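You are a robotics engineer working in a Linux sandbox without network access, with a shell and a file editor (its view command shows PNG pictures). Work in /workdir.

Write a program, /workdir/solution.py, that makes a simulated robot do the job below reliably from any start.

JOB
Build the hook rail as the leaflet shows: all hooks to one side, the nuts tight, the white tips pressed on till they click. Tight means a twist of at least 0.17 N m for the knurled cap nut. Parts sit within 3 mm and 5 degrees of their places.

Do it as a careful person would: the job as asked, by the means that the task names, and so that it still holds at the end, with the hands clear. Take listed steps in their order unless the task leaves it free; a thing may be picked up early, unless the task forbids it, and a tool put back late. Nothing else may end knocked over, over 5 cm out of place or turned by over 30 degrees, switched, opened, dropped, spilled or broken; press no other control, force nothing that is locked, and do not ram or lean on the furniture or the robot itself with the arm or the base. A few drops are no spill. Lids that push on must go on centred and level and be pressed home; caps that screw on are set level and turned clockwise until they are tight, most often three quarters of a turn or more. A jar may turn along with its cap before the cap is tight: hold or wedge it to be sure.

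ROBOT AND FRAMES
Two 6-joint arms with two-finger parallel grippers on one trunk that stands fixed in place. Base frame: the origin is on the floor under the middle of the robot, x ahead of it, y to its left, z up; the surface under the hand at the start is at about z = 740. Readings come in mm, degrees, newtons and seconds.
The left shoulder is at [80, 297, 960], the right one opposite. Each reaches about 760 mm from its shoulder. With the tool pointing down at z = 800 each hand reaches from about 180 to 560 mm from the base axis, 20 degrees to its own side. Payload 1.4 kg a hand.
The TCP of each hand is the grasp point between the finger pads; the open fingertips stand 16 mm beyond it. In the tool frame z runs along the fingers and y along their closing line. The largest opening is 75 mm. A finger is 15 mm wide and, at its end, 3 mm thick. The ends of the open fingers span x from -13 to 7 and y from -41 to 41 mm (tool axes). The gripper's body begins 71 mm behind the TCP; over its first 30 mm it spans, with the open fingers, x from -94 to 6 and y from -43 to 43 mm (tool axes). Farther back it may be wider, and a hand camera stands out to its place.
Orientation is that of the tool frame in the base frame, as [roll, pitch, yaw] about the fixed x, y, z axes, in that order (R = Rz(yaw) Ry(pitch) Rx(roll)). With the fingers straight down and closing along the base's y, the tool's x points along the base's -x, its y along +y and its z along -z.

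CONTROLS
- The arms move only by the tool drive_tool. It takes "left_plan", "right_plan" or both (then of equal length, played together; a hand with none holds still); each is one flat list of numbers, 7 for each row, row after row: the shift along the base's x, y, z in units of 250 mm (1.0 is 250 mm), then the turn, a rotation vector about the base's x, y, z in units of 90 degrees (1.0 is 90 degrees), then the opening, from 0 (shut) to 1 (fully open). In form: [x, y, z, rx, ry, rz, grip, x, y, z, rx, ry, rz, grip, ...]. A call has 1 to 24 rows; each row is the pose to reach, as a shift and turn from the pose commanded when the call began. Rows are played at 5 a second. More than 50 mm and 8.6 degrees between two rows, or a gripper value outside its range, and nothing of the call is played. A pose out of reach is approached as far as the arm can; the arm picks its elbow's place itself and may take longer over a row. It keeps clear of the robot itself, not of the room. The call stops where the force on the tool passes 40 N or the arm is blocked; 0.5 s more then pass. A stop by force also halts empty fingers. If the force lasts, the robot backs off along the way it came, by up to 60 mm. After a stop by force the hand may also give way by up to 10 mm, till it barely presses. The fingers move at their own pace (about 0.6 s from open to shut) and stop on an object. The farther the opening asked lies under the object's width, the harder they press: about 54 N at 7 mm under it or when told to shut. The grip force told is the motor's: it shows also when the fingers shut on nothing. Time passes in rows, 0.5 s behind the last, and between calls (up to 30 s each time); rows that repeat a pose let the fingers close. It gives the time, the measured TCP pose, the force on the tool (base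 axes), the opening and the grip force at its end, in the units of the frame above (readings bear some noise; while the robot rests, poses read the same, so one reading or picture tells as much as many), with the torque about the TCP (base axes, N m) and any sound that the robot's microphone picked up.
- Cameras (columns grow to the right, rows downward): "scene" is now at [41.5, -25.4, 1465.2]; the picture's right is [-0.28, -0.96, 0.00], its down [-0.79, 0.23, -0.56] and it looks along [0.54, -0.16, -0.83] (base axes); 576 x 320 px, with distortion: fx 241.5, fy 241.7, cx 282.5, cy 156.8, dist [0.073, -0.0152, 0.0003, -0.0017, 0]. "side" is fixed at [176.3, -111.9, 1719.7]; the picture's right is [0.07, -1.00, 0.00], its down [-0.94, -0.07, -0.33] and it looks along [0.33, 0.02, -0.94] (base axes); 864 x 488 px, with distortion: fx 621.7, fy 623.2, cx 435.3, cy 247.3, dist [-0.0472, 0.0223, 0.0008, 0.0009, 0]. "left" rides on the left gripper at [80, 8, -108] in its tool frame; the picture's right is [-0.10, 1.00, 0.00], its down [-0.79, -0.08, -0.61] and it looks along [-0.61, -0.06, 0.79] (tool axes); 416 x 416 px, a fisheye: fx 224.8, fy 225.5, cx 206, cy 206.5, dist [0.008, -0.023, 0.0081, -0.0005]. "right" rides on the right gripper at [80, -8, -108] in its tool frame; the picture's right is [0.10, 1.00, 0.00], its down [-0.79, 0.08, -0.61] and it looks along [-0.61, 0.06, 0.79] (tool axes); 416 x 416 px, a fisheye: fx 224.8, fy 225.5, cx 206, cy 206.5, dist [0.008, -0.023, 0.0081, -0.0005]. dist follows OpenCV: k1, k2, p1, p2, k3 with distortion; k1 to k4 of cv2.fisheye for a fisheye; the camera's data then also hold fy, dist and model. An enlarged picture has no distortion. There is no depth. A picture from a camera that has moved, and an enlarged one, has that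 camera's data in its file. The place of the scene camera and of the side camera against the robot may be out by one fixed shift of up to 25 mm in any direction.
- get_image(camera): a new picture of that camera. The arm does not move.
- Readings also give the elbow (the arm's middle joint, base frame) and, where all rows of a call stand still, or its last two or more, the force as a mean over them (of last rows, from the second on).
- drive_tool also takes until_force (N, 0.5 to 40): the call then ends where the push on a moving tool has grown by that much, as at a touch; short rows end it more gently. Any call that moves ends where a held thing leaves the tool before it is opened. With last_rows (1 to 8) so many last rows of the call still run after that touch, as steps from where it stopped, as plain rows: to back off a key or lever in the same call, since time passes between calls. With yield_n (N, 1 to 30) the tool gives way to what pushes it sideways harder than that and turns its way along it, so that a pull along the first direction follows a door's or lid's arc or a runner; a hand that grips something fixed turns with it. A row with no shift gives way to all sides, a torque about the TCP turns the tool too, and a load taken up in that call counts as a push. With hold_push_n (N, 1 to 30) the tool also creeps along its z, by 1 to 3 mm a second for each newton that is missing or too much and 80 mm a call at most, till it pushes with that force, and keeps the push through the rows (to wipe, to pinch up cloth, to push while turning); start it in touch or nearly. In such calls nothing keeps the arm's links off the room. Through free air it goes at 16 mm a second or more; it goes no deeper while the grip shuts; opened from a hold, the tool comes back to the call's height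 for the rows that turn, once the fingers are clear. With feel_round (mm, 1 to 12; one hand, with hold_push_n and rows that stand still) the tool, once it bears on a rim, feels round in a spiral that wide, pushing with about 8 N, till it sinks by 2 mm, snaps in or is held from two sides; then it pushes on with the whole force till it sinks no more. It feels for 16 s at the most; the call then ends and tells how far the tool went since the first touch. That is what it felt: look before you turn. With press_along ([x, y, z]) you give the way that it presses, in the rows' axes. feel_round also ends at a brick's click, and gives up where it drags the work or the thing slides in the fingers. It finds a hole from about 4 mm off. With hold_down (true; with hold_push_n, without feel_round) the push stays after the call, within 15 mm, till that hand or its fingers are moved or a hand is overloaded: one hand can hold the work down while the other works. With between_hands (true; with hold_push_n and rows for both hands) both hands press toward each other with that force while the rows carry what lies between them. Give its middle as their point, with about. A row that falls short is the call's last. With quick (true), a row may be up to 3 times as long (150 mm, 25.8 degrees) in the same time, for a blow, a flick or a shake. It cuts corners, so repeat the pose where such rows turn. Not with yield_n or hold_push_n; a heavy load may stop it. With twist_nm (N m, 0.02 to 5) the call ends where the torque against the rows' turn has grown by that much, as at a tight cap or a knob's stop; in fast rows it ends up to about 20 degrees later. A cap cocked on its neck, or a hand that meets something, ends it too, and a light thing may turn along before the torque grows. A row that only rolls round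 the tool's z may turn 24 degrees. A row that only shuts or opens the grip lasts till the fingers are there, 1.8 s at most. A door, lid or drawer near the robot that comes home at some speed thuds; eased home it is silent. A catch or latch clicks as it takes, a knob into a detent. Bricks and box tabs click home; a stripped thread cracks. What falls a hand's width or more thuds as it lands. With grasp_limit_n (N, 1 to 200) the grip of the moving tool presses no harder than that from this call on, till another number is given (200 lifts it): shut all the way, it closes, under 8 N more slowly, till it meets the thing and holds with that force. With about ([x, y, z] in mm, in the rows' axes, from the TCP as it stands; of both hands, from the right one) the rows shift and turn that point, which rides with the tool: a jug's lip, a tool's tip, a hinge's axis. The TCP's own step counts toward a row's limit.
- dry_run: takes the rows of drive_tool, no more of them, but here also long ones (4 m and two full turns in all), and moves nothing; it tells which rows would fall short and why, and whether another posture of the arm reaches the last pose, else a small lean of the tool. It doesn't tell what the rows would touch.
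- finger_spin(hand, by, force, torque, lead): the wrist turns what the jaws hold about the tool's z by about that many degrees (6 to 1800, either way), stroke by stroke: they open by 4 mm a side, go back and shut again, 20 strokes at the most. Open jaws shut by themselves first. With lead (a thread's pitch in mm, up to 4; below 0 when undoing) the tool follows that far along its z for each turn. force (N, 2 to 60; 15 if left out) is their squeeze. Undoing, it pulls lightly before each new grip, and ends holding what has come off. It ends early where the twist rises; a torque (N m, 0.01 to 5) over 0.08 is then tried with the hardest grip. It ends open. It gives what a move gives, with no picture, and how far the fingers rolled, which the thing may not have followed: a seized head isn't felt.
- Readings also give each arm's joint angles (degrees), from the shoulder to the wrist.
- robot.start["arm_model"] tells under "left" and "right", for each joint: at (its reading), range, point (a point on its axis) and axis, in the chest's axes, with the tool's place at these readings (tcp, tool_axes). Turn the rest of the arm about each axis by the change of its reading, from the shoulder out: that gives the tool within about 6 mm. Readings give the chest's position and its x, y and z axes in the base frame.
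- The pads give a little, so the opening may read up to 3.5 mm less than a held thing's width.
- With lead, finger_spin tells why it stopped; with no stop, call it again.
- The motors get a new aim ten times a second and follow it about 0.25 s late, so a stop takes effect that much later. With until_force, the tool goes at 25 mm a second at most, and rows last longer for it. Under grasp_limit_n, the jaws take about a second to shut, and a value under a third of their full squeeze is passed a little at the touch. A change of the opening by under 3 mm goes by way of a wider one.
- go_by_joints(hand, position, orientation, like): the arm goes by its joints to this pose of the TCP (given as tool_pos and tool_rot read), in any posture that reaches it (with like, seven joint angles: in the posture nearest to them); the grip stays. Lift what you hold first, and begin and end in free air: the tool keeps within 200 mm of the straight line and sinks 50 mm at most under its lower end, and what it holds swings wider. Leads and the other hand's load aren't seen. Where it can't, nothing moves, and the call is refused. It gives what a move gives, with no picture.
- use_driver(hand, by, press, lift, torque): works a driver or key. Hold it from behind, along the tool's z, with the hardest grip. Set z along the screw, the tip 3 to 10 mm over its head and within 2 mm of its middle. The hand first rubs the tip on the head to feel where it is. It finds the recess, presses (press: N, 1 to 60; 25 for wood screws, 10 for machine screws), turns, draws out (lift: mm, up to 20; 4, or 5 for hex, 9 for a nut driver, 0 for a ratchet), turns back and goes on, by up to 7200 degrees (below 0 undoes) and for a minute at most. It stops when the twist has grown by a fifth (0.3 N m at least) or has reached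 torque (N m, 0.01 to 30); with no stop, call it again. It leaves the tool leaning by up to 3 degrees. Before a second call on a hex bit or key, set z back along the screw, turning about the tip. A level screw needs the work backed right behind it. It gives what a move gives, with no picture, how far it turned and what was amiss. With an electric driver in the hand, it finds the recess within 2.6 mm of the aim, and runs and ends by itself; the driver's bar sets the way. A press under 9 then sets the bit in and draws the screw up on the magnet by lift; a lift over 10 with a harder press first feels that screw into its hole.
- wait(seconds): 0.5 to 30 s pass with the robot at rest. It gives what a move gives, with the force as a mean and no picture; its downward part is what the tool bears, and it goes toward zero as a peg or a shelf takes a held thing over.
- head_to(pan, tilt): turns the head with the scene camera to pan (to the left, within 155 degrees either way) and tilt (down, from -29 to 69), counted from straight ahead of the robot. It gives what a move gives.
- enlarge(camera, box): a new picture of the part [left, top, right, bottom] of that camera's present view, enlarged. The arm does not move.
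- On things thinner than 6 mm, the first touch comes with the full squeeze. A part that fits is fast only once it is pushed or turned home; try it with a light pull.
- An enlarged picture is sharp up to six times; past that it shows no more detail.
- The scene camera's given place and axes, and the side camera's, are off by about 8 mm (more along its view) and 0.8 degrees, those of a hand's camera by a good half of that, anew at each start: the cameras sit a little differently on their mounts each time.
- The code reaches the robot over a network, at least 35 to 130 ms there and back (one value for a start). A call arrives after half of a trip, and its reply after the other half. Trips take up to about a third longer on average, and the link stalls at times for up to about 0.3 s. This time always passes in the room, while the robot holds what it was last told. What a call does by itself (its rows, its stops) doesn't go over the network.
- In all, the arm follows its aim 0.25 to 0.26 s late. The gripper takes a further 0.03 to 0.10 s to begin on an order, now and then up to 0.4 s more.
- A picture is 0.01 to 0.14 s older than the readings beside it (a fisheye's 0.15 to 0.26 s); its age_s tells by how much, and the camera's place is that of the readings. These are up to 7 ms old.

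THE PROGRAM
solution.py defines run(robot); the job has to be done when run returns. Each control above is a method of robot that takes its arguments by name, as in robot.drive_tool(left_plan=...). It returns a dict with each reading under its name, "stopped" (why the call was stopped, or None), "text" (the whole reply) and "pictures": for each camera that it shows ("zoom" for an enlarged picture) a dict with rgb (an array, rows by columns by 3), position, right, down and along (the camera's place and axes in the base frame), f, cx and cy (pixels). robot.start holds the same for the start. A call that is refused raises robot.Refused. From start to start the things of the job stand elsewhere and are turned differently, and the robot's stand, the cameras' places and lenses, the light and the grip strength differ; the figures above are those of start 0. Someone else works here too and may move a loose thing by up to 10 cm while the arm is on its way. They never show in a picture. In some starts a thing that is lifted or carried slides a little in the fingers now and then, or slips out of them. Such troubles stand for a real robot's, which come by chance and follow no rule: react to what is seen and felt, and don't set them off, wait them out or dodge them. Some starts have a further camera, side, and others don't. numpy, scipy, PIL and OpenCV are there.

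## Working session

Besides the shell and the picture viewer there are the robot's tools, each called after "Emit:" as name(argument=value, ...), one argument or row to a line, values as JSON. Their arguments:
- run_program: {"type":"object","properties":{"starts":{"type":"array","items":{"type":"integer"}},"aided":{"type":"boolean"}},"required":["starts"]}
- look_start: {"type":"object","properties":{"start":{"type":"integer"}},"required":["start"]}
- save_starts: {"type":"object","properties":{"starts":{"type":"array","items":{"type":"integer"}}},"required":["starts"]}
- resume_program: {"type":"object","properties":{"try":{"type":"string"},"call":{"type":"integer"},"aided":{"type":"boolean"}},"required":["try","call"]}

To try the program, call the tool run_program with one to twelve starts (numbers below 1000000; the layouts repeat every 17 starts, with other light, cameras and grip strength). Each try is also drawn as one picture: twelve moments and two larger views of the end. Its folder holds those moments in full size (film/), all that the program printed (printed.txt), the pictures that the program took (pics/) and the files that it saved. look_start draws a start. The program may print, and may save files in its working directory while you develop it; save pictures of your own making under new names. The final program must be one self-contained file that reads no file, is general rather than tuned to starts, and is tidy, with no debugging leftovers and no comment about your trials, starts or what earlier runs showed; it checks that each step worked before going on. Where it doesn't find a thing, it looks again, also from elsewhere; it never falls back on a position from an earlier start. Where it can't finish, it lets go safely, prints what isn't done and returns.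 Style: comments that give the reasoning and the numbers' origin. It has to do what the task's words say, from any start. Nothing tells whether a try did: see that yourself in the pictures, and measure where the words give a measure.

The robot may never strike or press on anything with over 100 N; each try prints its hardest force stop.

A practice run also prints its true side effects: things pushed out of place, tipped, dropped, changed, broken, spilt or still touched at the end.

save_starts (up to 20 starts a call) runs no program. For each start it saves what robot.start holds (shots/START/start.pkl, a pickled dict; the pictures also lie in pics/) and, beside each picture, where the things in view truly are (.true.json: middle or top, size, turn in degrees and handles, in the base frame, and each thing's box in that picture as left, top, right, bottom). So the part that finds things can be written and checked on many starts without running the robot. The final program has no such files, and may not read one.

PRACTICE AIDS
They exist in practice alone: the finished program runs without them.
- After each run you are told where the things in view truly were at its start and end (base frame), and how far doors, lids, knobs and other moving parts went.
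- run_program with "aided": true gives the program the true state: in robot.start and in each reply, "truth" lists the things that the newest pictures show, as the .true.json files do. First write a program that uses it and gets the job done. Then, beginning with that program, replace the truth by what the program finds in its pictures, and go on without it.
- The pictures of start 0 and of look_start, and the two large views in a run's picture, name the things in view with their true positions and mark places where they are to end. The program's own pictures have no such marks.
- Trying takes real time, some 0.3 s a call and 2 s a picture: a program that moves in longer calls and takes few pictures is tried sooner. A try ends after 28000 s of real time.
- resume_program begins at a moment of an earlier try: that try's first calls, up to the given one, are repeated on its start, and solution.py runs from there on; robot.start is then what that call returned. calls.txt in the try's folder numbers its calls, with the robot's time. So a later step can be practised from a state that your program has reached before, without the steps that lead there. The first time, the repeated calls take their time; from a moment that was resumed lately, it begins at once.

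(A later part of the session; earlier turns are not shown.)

```bash
cd /workdir && cat src/40_arm.py
```

```text
# ---------------------------------------------------------------- one arm

class Setback(Exception):
    """A step did not work out; the caller looks again and retries."""


class Gone(Setback):
    """A part is not where it was."""


# What the readings get wrong, and by about how much (one standard deviation): six joint
# offsets, a shift of the base against the head camera's survey, a turn of the camera
# about the TCP, and the sag of shoulder, elbow and wrist at full lever.
ERROR_SIZES = np.array([0.7, 1, 1, 3, 2.5, 2.5] + [20, 20, 8] + [0.5] * 3 + [0.7, 0.5, 0.5])
FULL_OPENING = 75.0
ROWS, ROW_SHIFT, ROW_TURN = 24, 49.0, 8.55      # what drive_tool takes, with a little to spare


def joint_errors(q, errors):
    levers = np.sin(np.radians(np.cumsum(q[..., 1:4], -1)))
    extra = np.zeros(q.shape) + errors[:6]
    extra[..., 1:4] += levers * errors[12:15]
    return extra


class Arm:
    """Moves one hand in true coordinates; the calibration turns them into readings."""

    def __init__(self, robot, side):
        self.robot, self.side = robot, side
        model = robot.start["arm_model"][side]
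        self.base = np.array([*model["point"][0][:2], model["point"][1][2]]) + robot.start["chest position"]
        self.errors = np.zeros(len(ERROR_SIZES))
        self.clicked = False
        self.note(robot.start)
        self.aim = self.read
        self.opening = FULL_OPENING
        self.lens = View(robot.start["pictures"][side])
        pos, axes = self.read
        self.mount = self.told_mount = (self.lens.pos - pos) @ axes, axes.T @ self.lens.axes
        self.sightings, self.touches, self.misfits = [], [], []
        # The part in the hand (in tool axes), the Grip on it, and how it stood on the table.
        self.load = self.hold = self.source = None

    # -- readings and calibration

    def note(self, reply):
        self.reply = reply
        self.clicked |= any(sound in reply["text"].partition("heard")[2] for sound in ("snap", "click"))
        get = lambda name: reply[self.side + "_" + name]
        self.read = np.array(get("tool_pos")), Rotation.from_euler("xyz", get("tool_rot"), degrees=True).as_matrix()
        self.width, self.force, self.moment = get("width"), np.array(get("wrist_force")), np.array(get("moment"))

    def true_pose(self, q, errors):
        pos, axes = forward(q + joint_errors(q, errors))
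        return pos + self.base + errors[6:9], axes

    def camera_pose(self, pos, axes, errors):
        axes = axes @ from_rotvec(errors[9:12])
        return pos + axes @ self.mount[0], axes @ self.mount[1]

    def joints(self, pos, axes):
        """The joint readings that put the hand truly there."""
        q = inverse(pos - self.base - self.errors[6:9], axes)
        return q - joint_errors(q, self.errors)

    def slack(self, pos, axes):
        """Degrees to the nearest joint limit. The elbow counts half, since the last
        degrees before it is stretched out add next to no reach."""
        q = self.joints(pos, axes)
        room = np.minimum(q - JOINT_LOW, JOINT_HIGH - q)
        return (room * [1, 1, 0.5, 1, 1, 1]).min(-1)

    def to_reading(self, pos, axes):
        q = self.joints(pos, axes)
        q[..., 2] = np.maximum(q[..., 2], FOREARM_KINK + 3)      # out of reach: the nearest posture
        (read, read_axes), (true, true_axes) = forward(q), self.true_pose(q, self.errors)
        return pos + read + self.base - true, read_axes @ np.swapaxes(true_axes, -1, -2) @ axes

    def to_true(self, pos, axes):
        return self.true_pose(inverse(pos - self.base, axes), self.errors)

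    @property
    def pose(self):
        return self.to_true(*self.read)

    @property
    def goal(self):
        return self.to_true(*self.aim)

    # -- motion

    def play(self, poses, opening=None, **options):
        """Drive through these true poses, a row each; tells why the call stopped."""
        if opening is not None:
            self.opening = float(np.clip(opening, 0, FULL_OPENING))
        way, longer = [self.aim], 3 if options.get("quick") else 1
        for end in zip(*self.to_reading(np.array([p for p, _ in poses]), np.array([a for _, a in poses]))):
            way += between(way[-1], end, ROW_SHIFT * longer, ROW_TURN * longer)
        for first in range(0, len(way) - 1, ROWS):
            pos, axes = (np.array(column) for column in zip(*way[first:first + ROWS + 1]))
            rows = np.c_[(pos[1:] - pos[0]) / 250, to_rotvec(axes[1:] @ axes[0].T) / 90,
                         np.full(len(pos) - 1, self.opening / FULL_OPENING)]
            self.note(self.robot.drive_tool(**{self.side + "_plan": rows.ravel().tolist()}, **options))
            self.aim, stopped = (pos[-1], axes[-1]), self.reply["stopped"]
            if stopped:
                # After a touch the aim stays on the rows' line; after other stops it is the reading.
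                along = np.linspace(pos[:-1], pos[1:], 20, axis=1).reshape(-1, 3)
                nearest = norm(along - self.read[0]).argmin()
                self.aim = (along[nearest], axes[nearest // 20 + 1]) if "row's line" in stopped else self.read
                log_stop(self, stopped)
            if self.load and (self.width < 2 or stopped and "left the tool" in stopped):
                lost, self.load = self.load, None
                raise Setback("a %s has slipped out of the hand" % lost.sort)
            if stopped:
                return stopped
        return None

    def line(self, pos, axes=None, step=30.0, origin=None):
        """Poses along the straight way to there, from the present aim if no origin is given."""
        origin = origin or self.goal
        return between(origin, (pos, origin[1] if axes is None else axes), step, 7.0)

    def arc(self, origin, target, step=35.0):
        """Poses that swing round the pan axis: reach and roll then change evenly,
        so that no joint meets its end between two poses that are in reach."""
        ends = []
        for pos, axes in (origin, target):
            yaw, roll, pitch = Rotation.from_matrix(axes @ DOWN).as_euler("ZXY", degrees=True)
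            bearing = heading(pos - self.base)
            ends.append([bearing, norm((pos - self.base)[:2]), pos[2], wrap(yaw - bearing), -pitch, roll])
        start, change = np.array(ends[0]), np.subtract(ends[1], ends[0])
        length = norm(change[:3] * [np.radians(max(ends[0][1], ends[1][1])), 1, 1])
        swing = norm(np.array([change[0] + change[3], change[4], change[5]]))
        count = int(np.ceil(max(length / step, swing / 7.0))) + 2
        speed = np.minimum(np.minimum(np.arange(count), np.arange(count)[::-1]) * 0.4 + 0.35, 1.0)
        bearing, out, z, yaw, tilt, roll = (start + np.outer(np.cumsum(speed) / speed.sum(), change)).T
        points = self.base * [1, 1, 0] + flat(bearing) * out[:, None] + UP * z[:, None]
        return list(zip(points, attitude(bearing + yaw, tilt, roll)))

    def move(self, pos, axes=None, step=30.0, **options):
        return self.play(self.line(pos, axes, step), **options)

    def settle(self, pos, axes):
        """Come to rest there. Friction and gear play leave the hand up to 2 mm behind,
        half of it unseen by the readings; a dying spiral leaves it within 0.4 mm."""
        spiral = [(pos + flat(120.0 * k) * 4.5 * 0.79 ** k, turn(2, (-0.79) ** k) @ axes) for k in range(10)]
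        if self.play(self.line(pos, axes) + spiral + [(pos, axes)]):
            raise Setback("the %s hand was stopped on its way" % self.side)
        # What is left is partly chance, and partly sag or a wrong idea of the robot's aim.
        miss, swing = self.read[0] - self.aim[0], to_rotvec(self.read[1] @ self.aim[1].T)
        share = 0.3 if norm(miss) < 3 and norm(swing) < 1 else 0.9
        self.aim = self.aim[0] + share * miss, from_rotvec(share * swing) @ self.aim[1]
        log("  settle", miss, swing)

    def lower(self, depth, force=5):
        """Straight down by at most `depth`, until something is touched."""
        return self.move(self.goal[0] - depth * UP, step=4.0, until_force=force)

    def grip(self, opening, **options):
        self.play([self.goal], opening=opening, **options)

    # -- its camera

    def place(self, view):
        """Give a hand camera's picture the true pose of its camera."""
        if view.joints is None:
            axes = view.axes @ self.told_mount[1].T
            view.joints = inverse(view.pos - axes @ self.told_mount[0] - self.base, axes)
        view.tool = self.true_pose(view.joints, self.errors)
        view.pos, view.axes = self.camera_pose(*view.tool, self.errors)
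        return view

    def wide_view(self):
        return self.place(View(self.robot.get_image(camera=self.side)["pictures"][self.side]))

    def close_view(self, points, margin):
        """An enlarged picture of these points and that many mm around them."""
        self.lens.pos, self.lens.axes = self.camera_pose(*self.pose, self.errors)
        around = margin * np.array([[1, 0, 0], [-1, 0, 0], [0, 1, 0], [0, -1, 0]]) @ self.lens.axes.T
        box = self.lens.box((np.atleast_2d(points)[:, None] + around).reshape(-1, 3), self.lens.size[0] / 6)
        return self.place(View(self.robot.enlarge(camera=self.side, box=box)["pictures"]["zoom"]))

    def fingers_in(self, view):
        return Thing("fingers", *view.tool, fingers(self.width, 80))

    def sees(self, point):
        """Whether the point is in the camera's field, and not behind the hand."""
        self.lens.pos, self.lens.axes = self.camera_pose(*self.pose, self.errors)
        ray = np.linspace(point, self.lens.pos, 80)
        hand = Thing("fingers", *self.pose, fingers(self.width, 87) + [block((-94, 6), (-43, 43), (-101, -71))])
        return self.lens.shows(self.lens.pixels(point), 18) and hand.gap(ray).min() > 5

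    def find_fingers(self):
        """The camera sits up to 10 mm off its told place; the open fingertips tell the true one."""
        ends = np.array([[7, -40, 6], [7, 40, 6]])
        view = self.close_view(self.pose[0] + ends @ self.pose[1].T, 22)
        guess = Thing("fingers", *view.tool, fingers(FULL_OPENING, 22))
        nearer = unit(view.pos - guess.pos)
        found = max((search(view, guess.at(guess.pos + mm * nearer), 14, grain=0.5, level=False)
                     for mm in range(-12, 13, 3)), key=lambda trial: trial.match)
        found = refine([view], found, [4, 4, 4, 0.4, 0.4, 0.4], prior=guess)
        log("fingers", self.side, (found.pos - guess.pos) @ guess.axes, found.match)
        views = [self.close_view(found.world(end), 20) for end in ends]
        found = refine(views, found, [4, 4, 4, 0.4, 0.4, 0.4], prior=guess)
        log("fingers", self.side, (found.pos - guess.pos) @ guess.axes, to_rotvec(guess.axes.T @ found.axes), found.match)
        show(views[0], [found], "fingers")
        show(views[1], [found], "fingers")
        if found.match > 0.3:
            self.mount = (view.pos - found.pos) @ found.axes, found.axes.T @ view.axes
        return found.match > 0.3

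    def sight(self, view, point, spot, doubt):
        """Remember that the view shows this spot of the plate at that point, to within `doubt` degrees."""
        self.sightings.append((view.joints, (point - view.pos) @ view.axes, spot, doubt))

    def touch_table(self):
        """Feel for the table with the fingertips, from 12 mm over it."""
        if self.lower(24):
            self.touches.append(inverse(self.read[0] - self.base, self.read[1]))
        log("table", self.pose[0], self.force)
        self.move(self.goal[0] + 30 * UP)

    def calibrate(self, plate, play):
        """Find the errors with which all sightings agree, and the plate's pose, which may differ
        from the given one by about `play` mm and 0.7 times as many degrees. A single picture tells
        a direction well and a distance badly, hence the twentyfold doubt along the line of sight."""
        joints, seen, spots, doubts = (np.array(column) for column in zip(*self.sightings))
        rays, count = unit(seen), len(ERROR_SIZES)
        moved = lambda x: plate.at(plate.pos + play * x[:3] * [1, 1, 0.7], turn(2, 0.7 * play * x[3]) @ plate.axes)

        def misses(x):
            errors = x[:count] * ERROR_SIZES
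            pos, axes = self.camera_pose(*self.true_pose(joints, errors), errors)
            miss = np.einsum("ni,nij->nj", moved(x[count:]).world(spots) - pos, axes) - seen
            miss = (miss - 0.95 * (miss * rays).sum(1)[:, None] * rays) / (np.radians(doubts) * norm(seen))[:, None]
            pos, axes = self.true_pose(np.reshape(self.touches, (-1, 6)), errors)
            over_table = pos[:, 2] + (axes[:, 2] @ PAD.T).min(1) - TABLE
            return np.r_[(miss / (1 + (norm(miss)[:, None] / 3) ** 2) ** 0.25).ravel(), over_table / 0.5, x]

        fit = least_squares(misses, np.r_[self.errors / ERROR_SIZES, np.zeros(4)])
        self.errors = fit.x[:count] * ERROR_SIZES
        self.misfits = norm(fit.fun[:seen.size].reshape(-1, 3))
        return moved(fit.x[count:])

    # -- room for the hand

    @functools.cache
    def shape(self, opening):
        """The hand's solids in tool axes, from the task's figures and side views of it."""
        roots = [Hull([(x, side * (opening / 2 + y), FINGERTIP - back)
                       for back, far, thick in ((25, -27, 7.5), (70, -75, 22), (87, -94, 22))
                       for x in (7, far) for y in (0, thick)]) for side in (-1, 1)]
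        corners = np.array([(x, y, z) for x in (-14, 14) for y in (-14, 14) for z in (-26, 2)])
        camera = Hull(corners @ self.told_mount[1].T + self.told_mount[0])
        strut, body = block((-20, 80), (-15, 15), (-125, -111)), block((-94, 8), (-45, 45), (-101, -71))
        return fingers(opening, 25) + roots + [camera, strut, body, block((-76, -12), (-32, 32), (-200, -101))]

    def clearance(self, poses, opening, things, load=None):
        """The least gap in mm that hand and load leave to these things at these poses."""
        pos, axes = np.array([p for p, _ in poses]), np.array([a for _, a in poses])
        hand = Thing("hand", (0, 0, 0), solids=self.shape(opening))
        points = np.concatenate([solid.corners for solid in hand.solids] + ([load.skin] if load else []))
        points = pos[:, None] + points @ axes.transpose(0, 2, 1)
        # The motor of the wrist's yaw stands 100 mm forward of the wrist and doesn't roll with the hand.
        q = self.joints(pos, axes)
        forward_axis = (turn(2, q[:, 0]) @ turn(1, q[:, 1:4].sum(1) - 180))[:, :, 0]
        motor = pos - axes @ WRIST_TO_TCP + 75 * forward_axis
        gaps = [1e3]
        for thing in things:
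            if thing.gap(pos).min() > 300:
                continue
            skin = thing.skin[None] - pos[:, None]
            near = (skin @ axes)[norm(skin) < 230]
            gaps += [thing.gap(points).min(), thing.gap(motor).min() - 42, hand.gap(near).min(initial=1e3)]
        return min(gaps)
```

```bash
cd /workdir && cat src/50_plan.py
```

```text
# ---------------------------------------------------------------- choosing a grip

# Where a part is held: its width between the pads, and how far over its foot the
# fingertips end (on a hook's hub clear of the saddle, on the bar a little under it).
HOLDS = {"spacer": (20, 3), "nut": (22, 5), "tip": (15, 3), "hook": (20, 10), "prong": (7, 27), "bar": (30, -3),
         "lying spacer": (20, 2.5), "lying nut": (22, 3), "lying tip": (15, 2.5),
         "spacer ends": (16, 2.5), "nut ends": (22, 3), "tip ends": (16, 2.5),
         "left-lying hook": (38, 15.5), "right-lying hook": (38, 15.5),
         "upturned nut": (22, 8), "upturned tip": (15, 4), "upturned hook": (21.5, 6)}
SIDE_ROOM = 7.0                      # between an open finger and the part
TILTS = (0, 5, 10, -10, 15, 20, -20, 25, 30, -30, 35, 40, -40, -42, 44, 48, 52, 56, 60)
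HOVER = 45.0                         # how far a hand draws back from its work
MARGINS = (2.5, 1.3, 0.3)            # between the hand and other things: as a rule, and at a pinch


class Grip:
    """The tool's pose in a part's frame. Tilting the hand about its closing line adds up
    to 200 mm of reach and leaves the pads flat on the part's upright sides."""

    def __init__(self, hold, tilt, turned=0.0, roll=0.0):
        self.hold, self.tilt, self.turned, self.roll = hold, tilt, turned, roll
        self.width, low = HOLDS[hold]
        self.opening = self.width + 2 * SIDE_ROOM
        self.axes = attitude(turned, tilt, roll)
        askew = abs(wrap(turned, 180)) * (hold == "hook")
        if hold == "hook" and not askew:         # a tilted pad's corner fits into the saddle's notch
            low -= 0.09 * abs(tilt)
        # The pad's lowest 4 mm go over the part's middle; beside that they would squeeze it out.
        pad = PAD @ self.axes.T
        lowest = pad[:, 2].min()
        self.pinch = PRONG * (hold == "prong") + UP * (low + 3)
        self.pos = (self.pinch - pad[pad[:, 2] < lowest + 4].mean(0)) * [1, 1, 0] + UP * (low - lowest)
        self.cost = 2 * abs(tilt) + 4 * abs(roll) + 60 * (hold == "prong") + askew

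    def like(self, other):
        return (self.hold, self.turned) == (other.hold, other.turned) and abs(self.tilt - other.tilt) < 8

    def on(self, part):
        return part.world(self.pos), part.axes @ self.axes


def grips(kind, tilts=TILTS, any_way=False):
    """The ways to hold a part, the best first. With `any_way`, also those that serve only to move it."""
    if kind in ROUND:
        found = [Grip(kind, tilt) for tilt in tilts]
    elif kind == "bar":      # across its middle, where it hangs level
        found = [Grip(kind, tilt, turned, roll) for tilt in range(-30, 21, 5) for turned in (-90, 90)
                 for roll in (0, -4, 4, -8, 8, -12, 12, -16, 16)]
    else:
        found = [Grip(kind, tilt, turned) for tilt in tilts for turned in (0, 180)]
    if kind == "hook":       # the fingers have to pass either side of its arm
        found += [Grip(kind, tilt, side + askew) for tilt in tilts if abs(tilt) <= 20
                  for side in (0, 180) for askew in (-15, 15, -30, 30)]
        found += [Grip("prong", tilt, turned) for tilt in tilts for turned in range(0, 360, 15) if any_way]
    if kind.startswith("lying") and any_way:
        found += [Grip(kind.split()[-1] + " ends", tilt, turned) for tilt in tilts for turned in (-90, 90)]
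    return sorted(found, key=lambda grip: grip.cost)


def turning_over(kind):
    """How far to turn a fallen part about its closing line, and the grips that allow it. The table
    leaves the hand 52 degrees one way and 44 the other. 75 bring a part well past its tipping point, 96 a hook off its back."""
    swing, tilts = (96, [52]) if kind == "upturned hook" else (75, [35, 40, 45])
    return turn(1, -swing), [Grip(kind, tilt, 180) for tilt in tilts]


def drawn_back(pose, distance):
    """Straight up, and a little back for a tilted hand, which has less reach higher up."""
    pos, axes = pose
    return pos + distance * (UP - 0.3 * axes[..., 2] * [1, 1, 0]), axes


class Workplace:
    """Where everything is, and how a hand gets about between it."""

    def __init__(self):
        self.plate = self.leaflet = self.stand = self.map = None
        self.loose = []          # parts on the table, the bar among them
        self.doubtful = []       # guesses at things on the table that need a close look
        self.fitted = []         # parts on the rail
        self.blocks = []
        self.margin = MARGINS[0]
        self.let_down_by = []    # grips that have failed

    def on_plate(self, thing):
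        return thing.carried_by(self.plate.pos, self.plate.axes)

    def move_plate(self, plate):
        own = [part.seen_from(self.plate.pos, self.plate.axes) for part in self.fitted]
        self.plate = plate
        self.fitted = [self.on_plate(part) for part in own]

    def wanted(self, kind):
        """How many parts of this kind the rail still lacks."""
        return (1 if kind == "bar" else len(STUD_PLACES)) - sum(part.kind == kind for part in self.fitted)

    def things(self, but=None):
        things = [self.plate, self.leaflet, self.stand] + self.fitted + self.loose + self.doubtful + self.blocks
        return [thing for thing in things if thing is not None and thing is not but]

    def has_room(self, arm, grip, place, but):
        """Whether the open hand fits round a part at that place, and on its way in."""
        pose, things = grip.on(place), self.things(but)
        if place.sort == "hook":             # the rest of it is in the way too; a fallen one's rod lies low
            rest = HOOK_BODY if grip.hold == "prong" else HOOK_ARM if grip.hold == "hook" else place.solids[:2]
            things.append(Thing("rest", place.pos, place.axes, rest))
        heights = [(pose[0] + solid.corners @ pose[1].T)[:, 2].min() - TABLE for solid in arm.shape(grip.opening)]
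        way_in = [drawn_back(pose, mm) for mm in (0, 15, HOVER)]
        # The first two solids are the fingers' ends. The board's place is the least well known.
        return (min(heights[:2]) > 1.5 and min(heights[2:]) > 4
                and arm.clearance(way_in, grip.opening, things) > self.margin
                and arm.clearance(way_in, grip.opening, [self.stand]) > 5 * self.margin)

    def best_place(self, arm, grip, places, but, limit=np.inf):
        """Of these (cost, place) pairs the cheapest that this grip can serve, with its cost.
        A round part that stands upright is given the yaw that suits the hand."""
        model = places[0][1]
        swings = turn(2, np.arange(-180, 180, 10) if model.kind in ROUND and model.axes[2, 2] > 0.9 else [0])
        extra = np.repeat([cost for cost, _ in places], len(swings))
        pos = np.repeat([place.pos for _, place in places], len(swings), 0)
        axes = np.concatenate([swings @ place.axes for _, place in places])
        pose = pos + axes @ grip.pos, axes @ grip.axes
        slack = np.minimum(arm.slack(*pose), arm.slack(*drawn_back(pose, HOVER)))
        aslant = np.abs(wrap(heading(pose[1][..., 1]) - 90 - heading(pos - arm.base)))
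        costs = extra + 0.1 * aslant + 150 / np.maximum(slack, 1)
        for i in np.argsort(costs)[:400]:
            if slack[i] > 2 * self.margin and costs[i] < limit:
                place = model.at(pos[i], axes[i])
                if self.has_room(arm, grip, place, but):
                    return costs[i], place
        return np.inf, None

    def transfer(self, arm, part, targets, choices):
        """The best of these grips with which the arm can move the part to one of the
        (cost, place) targets: the grip and the part's poses before and after, or None."""
        best_cost, best = np.inf, None
        for grip in choices:
            if grip.cost >= best_cost or not targets:
                break
            cost = grip.cost + 25 * sum(grip.like(other) for other in self.let_down_by)
            taking, start = self.best_place(arm, grip, [(cost, part)], part, best_cost)
            if start:
                leaving, end = self.best_place(arm, grip, targets, part, best_cost - taking)
                if end:
                    best_cost, best = taking + leaving, (grip, start, end)
        return best

    def open_table(self, but=None):
        """Points all over the table, and how much room there is round each."""
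        x, y = np.meshgrid(np.arange(260.0, 640, 20), np.arange(-660.0, 400, 20))
        points = np.c_[x.ravel(), y.ravel(), np.full(x.size, TABLE)]
        gaps = [thing.gap(points + 5 * UP) for thing in self.things(but)]
        return points, np.min([self.map.bare(points) + 10] + gaps, 0)

    def free_spots(self, part, right, lean=None):
        """(cost, place) pairs on the table where the part lies well for the right hand, or is
        to be left at that lean. The more room the better. A hook is wanted as it will sit,
        and a fallen part where the hand can tip it up."""
        points, room = self.open_table(but=part)
        reach = norm((points - right.base)[:, :2])
        costs = np.maximum(70 - room, 0) + 0.15 * np.maximum(np.abs(reach - 350) - 50, 0)
        costs += 0.03 * (norm(points - part.pos) + norm(points - self.plate.pos))
        shape = part.at((0, 0, 0), np.eye(3) if lean is None else lean)
        shape = shape.at(-UP * shape.skin[:, 2].min() * (lean is not None))
        swings = np.arange(-180, 180, 20) if part.kind not in ROUND or lean is not None else np.zeros(1)
        yaws = turn(2, self.plate.yaw + 180 + swings)
        tipping = turning_over(part.kind)[1] if part.kind in RESTS and lean is None else []
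        chosen, spots = [], []
        for i in np.argsort(costs):
            if room[i] > 32 and 200 < reach[i] < 500 and all(norm(points[i] - points[k]) > 35 for k in chosen):
                chosen.append(i)
                # How much room it has, whichever way it is turned; a hook that tips over needs its whole length.
                skins = points[i] + shape.skin[::4] @ yaws.transpose(0, 2, 1)
                gaps = [thing.gap(skins).min(1) for thing in self.things(but=part) if thing.gap(points[i]) < 100]
                good = np.min(gaps + [self.map.bare(skins * [1, 1, 0] + TABLE * UP).min(1)], 0) > 12
                good &= lean is None or part.sort != "hook" or room[i] > 55
                if tipping:
                    slacks = np.array([right.slack(points[i] + yaws @ grip.pos, yaws @ grip.axes) for grip in tipping])
                    good &= slacks.max(0) > 12
                    good[good] = [self.has_room(right, tipping[k], shape.carried_by(points[i], axes), part)
                                  for k, axes in zip(slacks.argmax(0)[good], yaws[good])]
                spots += [(costs[i] + abs(swing) * (part.kind == "hook"), shape.carried_by(points[i], axes))
                          for swing, axes in zip(swings[good], yaws[good])]
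        return spots

    def vantage(self, arm, point, height, aside, side=0):
        """Two poses, that far to either side, from which the open hand looks down on this point
        of the table from about that high, if it can `side` degrees round it; None if there are none."""
        things = self.things()
        ways = itertools.product(TILTS, range(-90, 91, 30), (0, 40, 80))
        for tilt, swing, ahead in sorted(ways, key=lambda way: abs(way[0]) + abs(way[1] - side) / 2 + way[2] / 4):
            axes = attitude(heading(point - arm.base) + swing, tilt)
            pos = point - (height + FINGERTIP) * axes[:, 2] - ahead * axes[:, 0]
            poses = [(pos + mm * axes[:, 1], axes) for mm in (aside, -aside)]
            sight = np.linspace(point + 15 * UP, pos + axes @ arm.mount[0], 30)
            if (min(arm.slack(*pose) for pose in poses) > 4 and pos[2] > TABLE + 55
                    and arm.clearance(poses, FULL_OPENING, things) > 15
                    and all(thing.gap(sight).min() > 8 for thing in (self.stand, self.leaflet) if thing)):
                return poses
        return None

    def route(self, arm, target):
        """Poses from the hand's aim to the target: up, clear of the board, across and down."""
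        def in_the_open(pose, height, pull):
            pos, axes = drawn_back(pose, max(TABLE + height - pose[0][2], 0))
            inward = unit((arm.base - pos) * [1, 1, 0])
            above = next((pos + mm * inward for mm in range(0, 200, 10) if arm.slack(pos + mm * inward, axes) > 4), pos)
            pos = above + inward * min(pull, max(norm((above - arm.base)[:2]) - 380, 0))
            near_board = abs(pos[1]) < 520 and pos[2] < 1000
            return (above, axes), (np.r_[max(pos[0], 300), pos[1:]] if near_board else pos, axes)

        things, routes = self.things(), []
        for height, pull in ((70, 0), (115, 0), (115, 70), (170, 70), (170, 200), (280, 200)):
            corners = [arm.goal, *in_the_open(arm.goal, height, pull), *in_the_open(target, height, pull)[::-1], target]
            poses = []
            for leg, (origin, end) in enumerate(zip(corners, corners[1:])):
                if leg == 2:
                    poses += arm.arc(origin, end)
                elif norm(end[0] - origin[0]) > 1:
                    poses += arm.line(*end, step=25.0, origin=origin)
            slack = min(arm.slack(*pose) for pose in poses)
            routes.append((min(arm.clearance(poses[:-1], arm.opening, things, arm.load), 10 + 10 * slack), poses))
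            if routes[-1][0] > 10:
                break
        return max(routes, key=lambda route: route[0])[1]
```

```bash
cd /workdir && cat src/60_job.py
```

```text
# ---------------------------------------------------------------- knowing where things are

# Hand poses for the calibration: stud, yaw against the arm's own direction, tilt, and the
# TCP's height over the stud. They differ in each wrist joint, to tell the errors apart.
TEST_POSES = dict(right=[(2, 0, 0, 90), (3, 0, 0, 35), (3, 70, 5, 45), (2, -60, 5, 45), (1, 0, 30, 40),
                         (0, 0, 22, 35), (2, 0, -10, 40)],
                  left=[(0, 0, 15, 110), (0, 35, 25, 50), (0, -20, 35, 40)])
# Where the fingertips feel for the table: bearing and distance from the arm's base, and tilt.
TOUCH_SPOTS = dict(right=[(45, 430, 0), (20, 230, 0), (-30, 400, 0), (-15, 570, 35)],
                   left=[(-15, 430, 0), (-35, 280, 0), (-5, 550, 35)])
STUD_SPOT = 50.0 * UP        # in the stud's bright thread, which is what a fit goes by
# Where a hand looks for a missing part, each picture showing 150 mm all round: first
# along the board, which hides that strip from the head, then all over the table.
SWEEP = [(x, y, TABLE) for x, ys in ((210, (-300, -80, -520, -740, 140, 360)), (420, (360, 140, -80, -300, -520, -740)),
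                                     (630, (-650, -430, -210, 10, 230, 400))) for y in ys]
# The rest under the bar: two blocks and the batten between them.
BAR_REST = [block((-26, 26), (y - 8, y + 8), (-14, 0)) for y in (-85, 85)] + [block((-9, 9), (-85, 85), (-14, -9))]


class Eyes(Workplace):
    """Finds things with the head camera and the hands' cameras."""

    def __init__(self, robot):
        super().__init__()
        self.robot = robot
        self.right, self.left = Arm(robot, "right"), Arm(robot, "left")
        self.head_error = None
        self.sides = itertools.cycle((0, 0, 60, 0, -60))      # so that a second close look differs from the first

    def travel(self, arm, target, opening=None):
        """Go there, with the other arm out of the way."""
        self.park(self.left if arm is self.right else self.right)
        if arm.play(self.route(arm, target), opening=opening):
            raise Setback("the %s hand was stopped on its way" % arm.side)

    def park(self, arm):
        """Out to its own side, clear of the other arm and of the head camera's view."""
        outward = 85.0 * np.sign(arm.base[1])
        target = arm.base * [1, 1, 0] + flat(outward) * 260 + UP * 1020, attitude(outward)
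        if norm(arm.goal[0] - target[0]) > 60:
            if arm.play(self.route(arm, target) if self.plate else arm.arc(arm.goal, target)):
                raise Setback("the %s hand was stopped on its way" % arm.side)

    def head_map(self):
        self.park(self.left)
        self.park(self.right)
        self.robot.head_to(pan=-12 + next(self.sides) / 12, tilt=60)          # at the middle of the tiles
        lens = View(self.robot.get_image(camera="scene")["pictures"]["scene"])
        boxes = [lens.box(np.array([(x, y, z) for x in xs for y in ys for z in (TABLE, TABLE + 20)]), 96)
                 for xs in TILE_XS for ys in TILE_YS]
        tiles = [View(self.robot.enlarge(camera="scene", box=box)["pictures"]["zoom"]) for box in boxes]
        if self.head_error is None:
            plate = Survey(tiles).strip("plate", 62, TABLE)
            if plate is None:
                raise Setback("the wall plate is not in sight")
            self.head_error = plate.pos[2] - TABLE
        for tile in tiles:
            tile.pos = tile.pos - UP * self.head_error
        return Survey(tiles)

    def survey(self):
        """Bring the list of things up to date with the head camera."""
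        self.map, first = self.head_map(), self.plate is None
        level = lambda thing, height: thing.at(self.map.ground(self.map.view.pixels(thing.pos), height))
        if first:
            plate = self.map.strip("plate", 62, TABLE)
            if plate is None:
                raise Setback("the wall plate is not in sight")
            self.plate, self.stand = level(plate, TABLE), self.map.stand()
        else:
            found = self.map.follow(self.plate, self.fitted)
            log("follow", found.pos - self.plate.pos, found.yaw - self.plate.yaw, found.match)
            # The hand's own sightings are the more exact, unless the plate has been moved since.
            if norm(found.world(STUD_PLACES) - self.plate.world(STUD_PLACES)).max() > 6:
                self.move_plate(found.at(np.r_[found.pos[:2], self.plate.pos[2]]))
        self.leaflet = self.map.leaflet() or self.leaflet
        self.forget(lambda part: part.kind == "bar")
        bar = self.wanted("bar") and self.map.strip("bar", 33, BAR_LIES)
        if bar:
            self.blocks = self.blocks or [Thing("rest", level(bar, BAR_LIES).pos, bar.axes, BAR_REST)]
            on_rest = self.blocks[0].gap(level(bar, BAR_LIES).pos) < 20
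            self.loose.append(level(bar, BAR_LIES if on_rest else TABLE))
        # At first all parts stand upright; one that turns up later may have fallen.
        for guess in map(self.map.part, self.strangers(self.map)):
            (self.loose if first and guess.match > 0.45 else self.doubtful).append(guess)
        log("survey", self.right.reply["time_s"], " ".join("%s %.0f %.0f," % (p.kind, *p.pos[:2]) for p in sorted(self.loose, key=lambda p: p.kind)), "doubtful", " ".join("%s %.0f %.0f," % (p.kind, *p.pos[:2]) for p in self.doubtful), self.plate.pos)
        show(self.map.view, self.things(but=self.stand), "map")

    def forget(self, test):
        self.loose = [part for part in self.loose if not test(part)]
        self.doubtful = [part for part in self.doubtful if not test(part)]

    def strangers(self, scene, cover=()):
        """The patches in this map that no known thing accounts for. Parts that have gone are forgotten."""
        parts = [part for part in self.loose + self.doubtful if part.kind != "bar"
                 and scene.view.shows(scene.view.pixels(part.skin)).all()]
        known = [thing for thing in self.things(but=self.stand) if thing not in parts] + list(cover)
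        rest = scene.grey & ~silhouette(scene.view, known)
        for part in parts:
            # Pictures of different cameras disagree by up to 10 mm. What is hidden stays on the list.
            seen = scene.overlay(rest, part, 12)
            if max(seen.match, scene.overlay(scene.grey, part, 0).match) < 0.2:
                log("gone", part.kind, part.pos)
                self.forget(lambda other: other is part)
            else:
                known.append(seen)
        return scene.blobs(known)

    def viewpoint(self, point, height, aside):
        """An arm that can look at this point of the table, and its poses for that."""
        side = next(self.sides)
        for arm in sorted((self.right, self.left), key=lambda arm: norm(point - arm.base) + 150 * (arm is self.left)):
            poses = self.vantage(arm, point, height, aside, side)
            if poses:
                return arm, poses
        return None, []

    def cover(self, arm, view, point, but=None):
        """What may hide something at that point in this view."""
        return [arm.fingers_in(view)] + [other for other in self.things(but) if other.kind not in ("plate", "stand")
                                         and other.gap(np.array([point, view.pos])).min() < 120]

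    def examine(self, guess):
        """Have a close look at a doubtful thing, and put what lies there on the list of parts."""
        point = guess.skin.mean(0) * [1, 1, 0] + TABLE * UP
        arm, poses = self.viewpoint(point, 60, 25)
        views = []
        for pose in poses:
            self.travel(arm, pose, opening=FULL_OPENING)
            arm.settle(*pose)
            views.append(arm.close_view(point + 10 * UP, 55))
        self.forget(lambda part: part is guess)
        log("== examine", guess.kind, point, arm and arm.side, self.right.reply["time_s"])
        if not views:
            return
        scene = Survey(views[:1], point[:2] - 130, point[:2] + 130)
        self.forget(lambda part: part in self.doubtful and norm((part.skin.mean(0) - point)[:2]) < 25)
        for _ in range(3):               # parts that touch make one patch
            near = [patch for patch in self.strangers(scene, [arm.fingers_in(views[0])])
                    if norm((scene.ground(patch, TABLE + 10) - point)[:, :2]).min() < 25]
            covers = [[thing for thing in self.cover(arm, view, point) if thing not in self.doubtful] for view in views]
            part = near and scene.recognise(max(near, key=len), views, covers)
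            log("  found", len(near), part and part.kind, part and part.pos, part and part.yaw)
            show(views[0], [part] if part else [], "id")
            show(views[1], [part] if part else [], "id")
            if not part:
                break
            self.forget(lambda other: other.kind != "bar" and part.gap(other.skin).min() < -2)
            self.loose.append(part)

    def take_stock(self, sort):
        """Clear up all doubts, and look about until a part of this sort is known."""
        def found():
            while self.doubtful:
                self.examine(self.doubtful[0])
            return any(part.sort == sort for part in self.loose)

        if found():
            return
        # From afar, a nut that mirrors a lamp passes for a tip.
        for tip in [part for part in self.loose if part.kind == "tip" and sort == "nut"]:
            self.examine(tip)
            if found():
                return
        self.survey()
        for point in np.array(SWEEP):
            if found():
                return
            arm, poses = self.viewpoint(point, 130, 0)
            if poses and sort != "bar":
                self.travel(arm, poses[0], opening=FULL_OPENING)
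                arm.settle(*poses[0])
                view = arm.wide_view()
                scene = Survey([view], point[:2] - 170, point[:2] + 170)
                self.doubtful += map(scene.part, self.strangers(scene, [arm.fingers_in(view)]))
                log("== sweep", point, arm.side, [(p.kind, p.pos.round()) for p in self.doubtful])
                show(scene.view, self.things(but=self.stand), "map")
        if not found():
            raise Setback("no %s is to be found" % sort)

    def look(self, arm, thing, reach, spread, turns=(0,), but=None, level=True, cover=()):
        """Find the thing in an enlarged picture, within `reach` mm of where it is expected."""
        view = arm.close_view(thing.skin, reach + 4)
        cover = [*cover, *self.cover(arm, view, thing.pos, but)]
        found = best_fit(view, thing, reach, spread, turns, cover, level)
        show(view, [found], thing.kind, cover)
        return found

    def sight_part(self, arm, part, reach, spread, turns=0, **options):
        """Like look, for any part; the bar is too long for one picture."""
        if part.kind == "bar":
            return self.look_along(arm, part, reach, spread + [1.0], **options)
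        if part.kind in ROUND:
            return self.look(arm, part, reach, spread + [0], **options)
        return self.look(arm, part, reach, spread + [3], range(-turns, turns + 1, 2), **options)

    def look_along(self, arm, bar, reach, spread, but=None, level=True):
        """Find the bar from pictures of each hole in sight."""
        spots = [spot for spot in bar.world(STUD_PLACES + 6 * UP) if arm.sees(spot)]
        if not spots:
            return bar.at(bar.pos)
        spots.sort(key=lambda spot: norm(spot - arm.lens.pos))
        views = [arm.close_view(spot, reach + 20) for spot in spots]
        cover = [arm.fingers_in(views[0])]
        rough = search(views[0], bar, reach, grain=0.5, cover=cover, level=level)
        # The nearest picture places one hole; the others turn the bar about that hole:
        # on the table about the upright, in the hand about the closing line.
        pivot = rough.pos + spots[0] - bar.pos
        swings = from_rotvec(np.outer(np.arange(-6, 6.1, 0.5), UP / 2 if level else bar.axes[:, 0]))
        trials = [rough.at(pivot + swing @ (rough.pos - pivot), swing @ rough.axes) for swing in swings]
        if len(views) > 1:
            rough = max(trials, key=lambda trial: sum(search(view, trial, 0.8, cover=cover, level=False).match
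                                                      for view in views[1:]))
        found = refine(views, refine(views, rough, spread, cover=cover), spread, cover=cover, prior=bar)
        found.view = views[0]
        for view in views:
            show(view, [found], bar.kind, cover)
        return found

    def calibrate(self, arm):
        """Look at the studs from several sides, and work out from that where the hand truly is.
        The right hand also improves on the plate's place; the left goes by that."""
        play = 2.4 if arm is self.right else 0.15
        surveyed, arm.sightings, arm.touches = self.plate, [], []
        arm.errors = np.r_[np.zeros(6), self.right.errors[6:9] * (arm is self.left), np.zeros(6)]
        # The black fingertips show best against bare wood, which there is beside the plate.
        for bearing in (-25, -50, 0, 25):
            pose = arm.base * [1, 1, 0] + flat(bearing) * 280 + UP * (TABLE + 170), attitude(bearing)
            self.travel(arm, pose, opening=FULL_OPENING)
            if arm.find_fingers():
                break
        else:
            raise Setback("the %s camera does not show its fingers" % arm.side)
        for index, yaw, tilt, height in TEST_POSES[arm.side]:
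            pos = self.plate.world(STUD_PLACES[index]) + UP * (STUD_TOP + height)
            outward = unit((pos - arm.base) * [1, 1, 0])
            axes = attitude(heading(outward) + yaw, tilt)
            poses = [(pos - mm * outward, axes) for mm in range(0 if arm.sightings else 60, 300, 10)]
            pose = next((pose for pose in poses if arm.slack(*pose) > 12
                         and arm.clearance([pose], FULL_OPENING, self.things()) > 15), None)
            if pose is None:
                continue
            self.travel(arm, pose, opening=FULL_OPENING)
            arm.settle(*pose)
            if not arm.sightings:
                # The studs are all alike, so first the plate's ends have to tell which is which.
                view = arm.wide_view()
                rough = search(view, self.plate, 70, range(-6, 7, 2), grain=1.5, step=3, cover=[arm.fingers_in(view)])
                show(view, [rough], "plate")
                for spot in STUD_PLACES[[0, 3]] + STUD_SPOT:
                    arm.sight(view, rough.world(spot), spot, 1.5)
                self.move_plate(arm.calibrate(surveyed, play))
            for place in STUD_PLACES:
                stud = Thing("stud", self.plate.world(place))
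                if arm.sees(stud.world(STUD_SPOT)):
                    found = self.look(arm, stud, 14, [3, 3, 1, 2, 2, 0])
                    if found.match > 0.35:
                        arm.sight(found.view, found.world(STUD_SPOT), place + STUD_SPOT, 0.12)
            self.move_plate(arm.calibrate(surveyed, play))
        log("cal", arm.side, arm.misfits)
        # Sightings that agree miss by under 4 times their doubt.
        if np.sum(np.less(arm.misfits[2:], 4)) < max(len(arm.misfits) / 2 - 1, len(TEST_POSES[arm.side])):
            raise Setback("the %s hand's looks at the studs disagree" % arm.side)
        # The studs stand in one line and leave open how the table leans about it.
        points, room = self.open_table()
        for bearing, reach, tilt in TOUCH_SPOTS[arm.side]:
            costs = norm((points - arm.base - flat(bearing) * reach)[:, :2]) + 5 * np.maximum(50 - room, 0)
            for point in points[np.argsort(costs)[:30]]:
                pose = point + UP * (FINGERTIP + 12), attitude(heading(point - arm.base), tilt)
                if (arm.slack(*drawn_back(pose, 30)) > 5
                        and arm.clearance([(pose[0] - 12 * UP, pose[1])], 10, self.things()) > 20):
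                    self.travel(arm, pose, opening=10)
                    arm.touch_table()
                    break
        self.move_plate(arm.calibrate(surveyed, play))
        log("cal", arm.errors, self.plate.pos, arm.misfits)
```

```bash
cd /workdir && cat src/65_hands.py; cat dev/00_log.py dev/main.py build.sh
```

```text
# ---------------------------------------------------------------- taking up and setting down

TRAIL = 1.3                  # how far over its aim a hand ends that comes down
FITTING_TILTS = [tilt for tilt in TILTS if abs(tilt) <= 30]
# The least share of a part's outline that shows when it is there. Edges drown in
# chrome's reflections, and most in those of an upturned hook's saddle.
LEAST_MATCH = {"spacer": 0.4, "tip": 0.55, "upturned hook": 0.2}


def holding(load, place):
    """The hand's pose that brings its load to this place."""
    axes = place.axes @ load.axes.T
    return place.pos - axes @ load.pos, axes


class Hands(Eyes):
    """Takes parts up, and moves them to where the right hand can use them."""

    def grasp(self, arm, grip, part, known):
        """Shut the fingers on the part, which is on the lists as `known`."""
        # Two looks from 45 mm apart tell how far away it is.
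        pos, axes = drawn_back(grip.on(part), HOVER)
        sides = [(pos + mm * unit(axes[:, 1] * [1, 1, 0]), axes) for mm in (45, -45, 30, -30, 0)]
        first = next((pose for pose in sides if arm.slack(*pose) > 3 and arm.clearance(
            [pose, ((pos + pose[0]) / 2, axes)], grip.opening, self.things()) > 10), sides[-1])
        self.travel(arm, first, opening=grip.opening)
        fits, height = [], part.pos[2]
        for reach, play, turns in ((18, 3, 10), (5, 2, 2)):
            if fits:
                arm.move(*drawn_back(grip.on(part), HOVER))
            arm.settle(*(drawn_back(grip.on(part), 24) if fits else first))
            fits.append(self.sight_part(arm, part, reach, [play, play, 1.5, 0, 0], turns, but=known))
            log("look", part.kind, fits[-1].pos - part.pos, wrap(fits[-1].yaw - part.yaw), fits[-1].match)
            if fits[-1].match < LEAST_MATCH.get(part.kind, 0.3):
                raise Gone("a %s is not where it was" % part.kind)
            part = fits[-1] if part.kind == "bar" else crossing(fits, height)
        pos, axes = grip.on(part)
        above = pos + 12 * UP, axes
        if arm.play(arm.line(*above, 6.0) + arm.line(pos - TRAIL * UP, axes, 4.0, above), until_force=12):
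            if arm.pose[0][2] > pos[2] + 3.5:
                raise Setback("the fingers met something beside a %s" % part.kind)
            arm.move(arm.goal[0] + 2.5 * UP)
        arm.grip(0)
        log("shut", arm.width, arm.force, arm.pose[0] - pos)
        if abs(arm.width + PAD_GIVE - grip.width) > 2.6:
            raise Setback("the fingers missed a %s" % part.kind)
        load = part.seen_from(*arm.pose)
        load.pos[1] -= load.world(grip.pinch)[1]             # the pads centre it between them
        arm.load, arm.hold, arm.source = load.at(load.pos, grip.axes.T), grip, part

    def take(self, arm, grip, part, known):
        """Pick up the part. If that goes wrong, both it and the grip stay in doubt."""
        self.loose.remove(known)
        self.doubtful.append(known)
        self.let_down_by.append(grip)
        self.grasp(arm, grip, part, known)
        self.doubtful.remove(known)
        pos, axes = grip.on(arm.source)
        above = pos + 12 * UP, axes
        arm.play(arm.line(*above, 5.0) + arm.line(*drawn_back((pos, axes), HOVER), 15.0, above))
        self.check_load(arm)
        self.let_down_by.pop()

    def check_load(self, arm):
        """Look how the load lies in the hand now; it may have slid."""
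        load = arm.load
        found = self.sight_part(arm, load.carried_by(*arm.pose), 6, [1, 1, 1, 2, 2], 16, level=False)
        new = found.seen_from(*found.view.tool)
        log("held", arm.width, new.pos - load.pos, to_rotvec(new.axes @ load.axes.T), found.match)
        if found.match < min(LEAST_MATCH.get(load.kind, 0.3), 0.3):
            raise Setback("a %s does not lie in the hand as it should" % load.kind)
        arm.load = new
        return found

    def release(self, arm, opening):
        arm.load = None
        arm.grip(opening)
        pos, axes = arm.goal
        arm.play(arm.line(pos + 22 * UP, step=8.0) + [drawn_back((pos, axes), HOVER)])

    def set_down(self, arm, spot):
        """Put the load on the table. One that leans there is left to tip over onto its foot."""
        self.travel(arm, drawn_back(holding(arm.load, spot), HOVER))
        self.check_load(arm)
        pos, axes = holding(arm.load, spot)
        arm.move(pos + 8 * UP, axes, step=15.0)
        touched = arm.lower(18)
        part = arm.load.carried_by(*arm.pose)
        log("set down", bool(touched), part.pos - spot.pos)
        if spot.axes[2, 2] > 0.99 and abs(part.pos[2] - spot.pos[2]) < 6 and touched:
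            self.loose.append(part.at(np.r_[part.pos[:2], spot.pos[2]], turn(2, part.yaw)))
        else:
            self.doubtful.append(part)
        self.release(arm, arm.hold.opening)

    def put_back(self, arm):
        """Free the load from whatever it is on, and leave it where it was taken from."""
        for angle in (1.5, -1.5, 0):
            pos, axes = arm.goal
            height = TABLE + STUD_TOP + 35 - arm.load.carried_by(*arm.pose).skin[:, 2].min()
            if height < 0 or not arm.move(pos + height * UP, step=5.0, until_force=15):
                pos, axes = holding(arm.load, arm.source)
                if arm.slack(pos, axes) < 2:     # it has turned in the fingers
                    pos, axes = arm.hold.on(arm.source)
                self.travel(arm, drawn_back((pos, axes), HOVER))
                arm.move(pos + 25 * UP, axes)
                arm.lower(35)
                break
            arm.move(arm.goal[0] - 2 * UP, turn(2, angle) @ axes)
        self.doubtful.append(arm.load.carried_by(*arm.pose))
        self.release(arm, arm.hold.opening)

    def relay(self, part):
        """An arm, a grip and the part's poses before and after, to move it to a good place
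        for the right hand, and to tip it up if it has fallen; None if there is no way."""
        arms = sorted((self.right, self.left), key=lambda arm: norm(part.pos - arm.base) + 100 * (arm is self.left))
        ways = [turning_over(part.kind)] if part.kind in RESTS else []
        ways += [(None, grips(part.kind, [tilt for tilt in TILTS if abs(tilt) <= most], True)) for most in (40, 60)]
        for lean, choices in ways:
            spots = self.free_spots(part, self.right, lean)
            for arm in arms:
                plan = self.transfer(arm, part, spots, choices)
                if plan:
                    return arm, *plan
        return None

    def next_move(self, place):
        """The part to move next for this place on the rail, the arm, the grip, and the part's
        poses before and after. If no part can go there at once, one is brought nearer or
        stood up, or else a neighbour is cleared out of its way."""
        parts = sorted((part for part in self.loose if part.sort == place.kind),
                       key=lambda part: (part.kind in RESTS, norm(part.pos - self.right.base)))
        neighbours = [other for part in parts for other in sorted(self.loose, key=lambda other: part.gap(other.pos))
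                      if other not in parts and part.gap(other.pos) < 50]
        for self.margin, movable in [(margin, parts) for margin in MARGINS] + [(MARGINS[1], neighbours)]:
            for part in parts:
                plan = part.kind == place.kind and self.transfer(self.right, part, [(0, place)], grips(part.kind, FITTING_TILTS))
                if plan:
                    return part, self.right, *plan
            for part in movable:
                plan = part.kind != "bar" and self.relay(part)
                if plan:
                    return part, *plan
        self.doubtful += parts
        self.loose = [part for part in self.loose if part not in parts]
        raise Setback("no %s is in reach" % place.kind)

    def fetch(self, seat):
        """Get a part for this seat into the right hand. Gives the pose that it is to have on the rail."""
        for _ in range(8):
            self.take_stock(seat.kind)
            part, arm, grip, start, end = self.next_move(self.on_plate(seat))
            final = norm(end.pos - self.on_plate(seat).pos) < 1
            log("== fetch" if final else "== relay", part.kind, grip.tilt, grip.turned, grip.roll, grip.hold, arm.side, self.margin, part.pos, end.pos, end.yaw, arm.reply["time_s"])
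            self.take(arm, grip, start, part)
            if final:
                return end
            self.set_down(arm, end)
        raise Setback("no %s comes to stand where the right hand can take it" % seat.kind)


_log=[None,0,None]
def log(*a):
    if _log[0] is None: _log[0]=open('log.txt','w')
    f=lambda x: np.array2string(x,precision=1,suppress_small=True,max_line_width=300) if isinstance(x,np.ndarray) else '%.2f'%x if isinstance(x,float) else str(x)
    _log[0].write(' '.join(map(f,a))+'\n');_log[0].flush()
def log_stop(arm,stopped):
    if "asked" not in stopped: log("STOP", arm.side, stopped, arm.pose[0], arm.force)
def show(view,things,name,cover=()):
    import pickle
    im=(255*(np.clip(view.rgb,0,255)/255.)**.7).astype(np.uint8)
    for t in things:
        for x,y in outline(view,t,1.,cover)[1]: im[int(round(y)),int(round(x))]=(255,0,0)
    cv2.putText(im,'%d %s '%(_log[1],name)+' '.join('%.2f'%t.match for t in things),(3,14),0,.5,(0,255,255),1)
    cv2.imwrite('v%03d_%s.jpg'%(_log[1],name),im[...,::-1],[1,92])
    if name=='map': view=copy.copy(view);view.rgb=np.clip(view.rgb,0,255).astype(np.uint8)
    pickle.dump((dict(view.__dict__),[(t.kind,t.pos,t.axes) for t in things],[(t.kind,t.pos,t.axes,getattr(t,'opening',None)) for t in cover]),open('v%03d_%s.pkl'%(_log[1],name),'wb'))
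    _log[1]+=1
def save_state(J,name):
    import pickle
    T=lambda t:(t.kind,t.pos,t.axes)
    d=dict(plate=T(J.plate),loose=[T(t) for t in J.loose],doubtful=[T(t) for t in J.doubtful],fitted=[T(t) for t in J.fitted],head_error=J.head_error,start=J.robot.start,
        arms={a.side:dict(errors=a.errors,mount=a.mount,aim=a.aim,opening=a.opening,sightings=a.sightings,read=a.read,width=a.width,reply={k:v for k,v in a.reply.items() if k!='pictures'}) for a in (J.right,J.left)},
        blocks=[(b.pos,b.axes,[s.corners for s in b.solids]) for b in J.blocks],leaflet=J.leaflet and (J.leaflet.pos,J.leaflet.axes,J.leaflet.solids[0].corners),map=(J.map.grey,dict(J.map.view.__dict__,rgb=J.map.view.rgb.astype(np.uint8))))
    if hasattr(J,'last'):
        g=J.last[0];d['last']=((g.hold,g.tilt,g.turned,g.roll),T(J.last[1]),T(J.last[2]))
    pickle.dump(d,open(name+'.pkl','wb'));log('STATE',name,J.right.reply['time_s'],'call',J.robot.n,J.robot.T)
def load_state(robot,f):
    import pickle
    d=pickle.load(open(f,'rb'));robot=Timed(robot);robot.start=d['start'];J=Job(robot)
    J.plate=Thing(*d['plate']);J.loose=[Thing(*t) for t in d['loose']];J.fitted=[Thing(*t) for t in d['fitted']];J.head_error=d['head_error']
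    for a in (J.right,J.left): a.__dict__.update(d['arms'][a.side])
    J.blocks=[Thing('rest',p,a,[Hull(c) for c in cs]) for p,a,cs in d.get('blocks',[])]
    J.leaflet=d['leaflet'] and Thing('leaflet',*d['leaflet'][:2],[Hull(d['leaflet'][2])])
    J.map=Survey.__new__(Survey);J.map.grey=d['map'][0];J.map.view=View.__new__(View);J.map.view.__dict__.update(d['map'][1])
    J.stand=J.map.stand()
    if 'last' in d: J.last=Grip(*d['last'][0]),Thing(*d['last'][1]),Thing(*d['last'][2])
    return J
class Timed:
    def __init__(s,r): s.__dict__.update(r=r,T={},n=0)
    def __setattr__(s,k,v): s.__dict__[k]=v
    def __getattr__(s,k):
        import time
        f=getattr(s.r,k)
        if k in ('start','Refused'): return f
        def g(**a):
            t=time.time();r=f(**a);e=s.T.setdefault(k,[0,0]);e[0]+=1;e[1]+=round(time.time()-t,1);s.n+=1;return r
        return g

def run(robot):
    try:
        Job(Timed(robot)).build();log('DONE')
    except Exception:
        import traceback;log('FAILED',traceback.format_exc())
#!/bin/bash
# build.sh [dev file]: src/*.py (+ dev main) -> solution.py
cd /workdir; cat src/*.py $@ > solution.py; python3 -m py_compile solution.py
```

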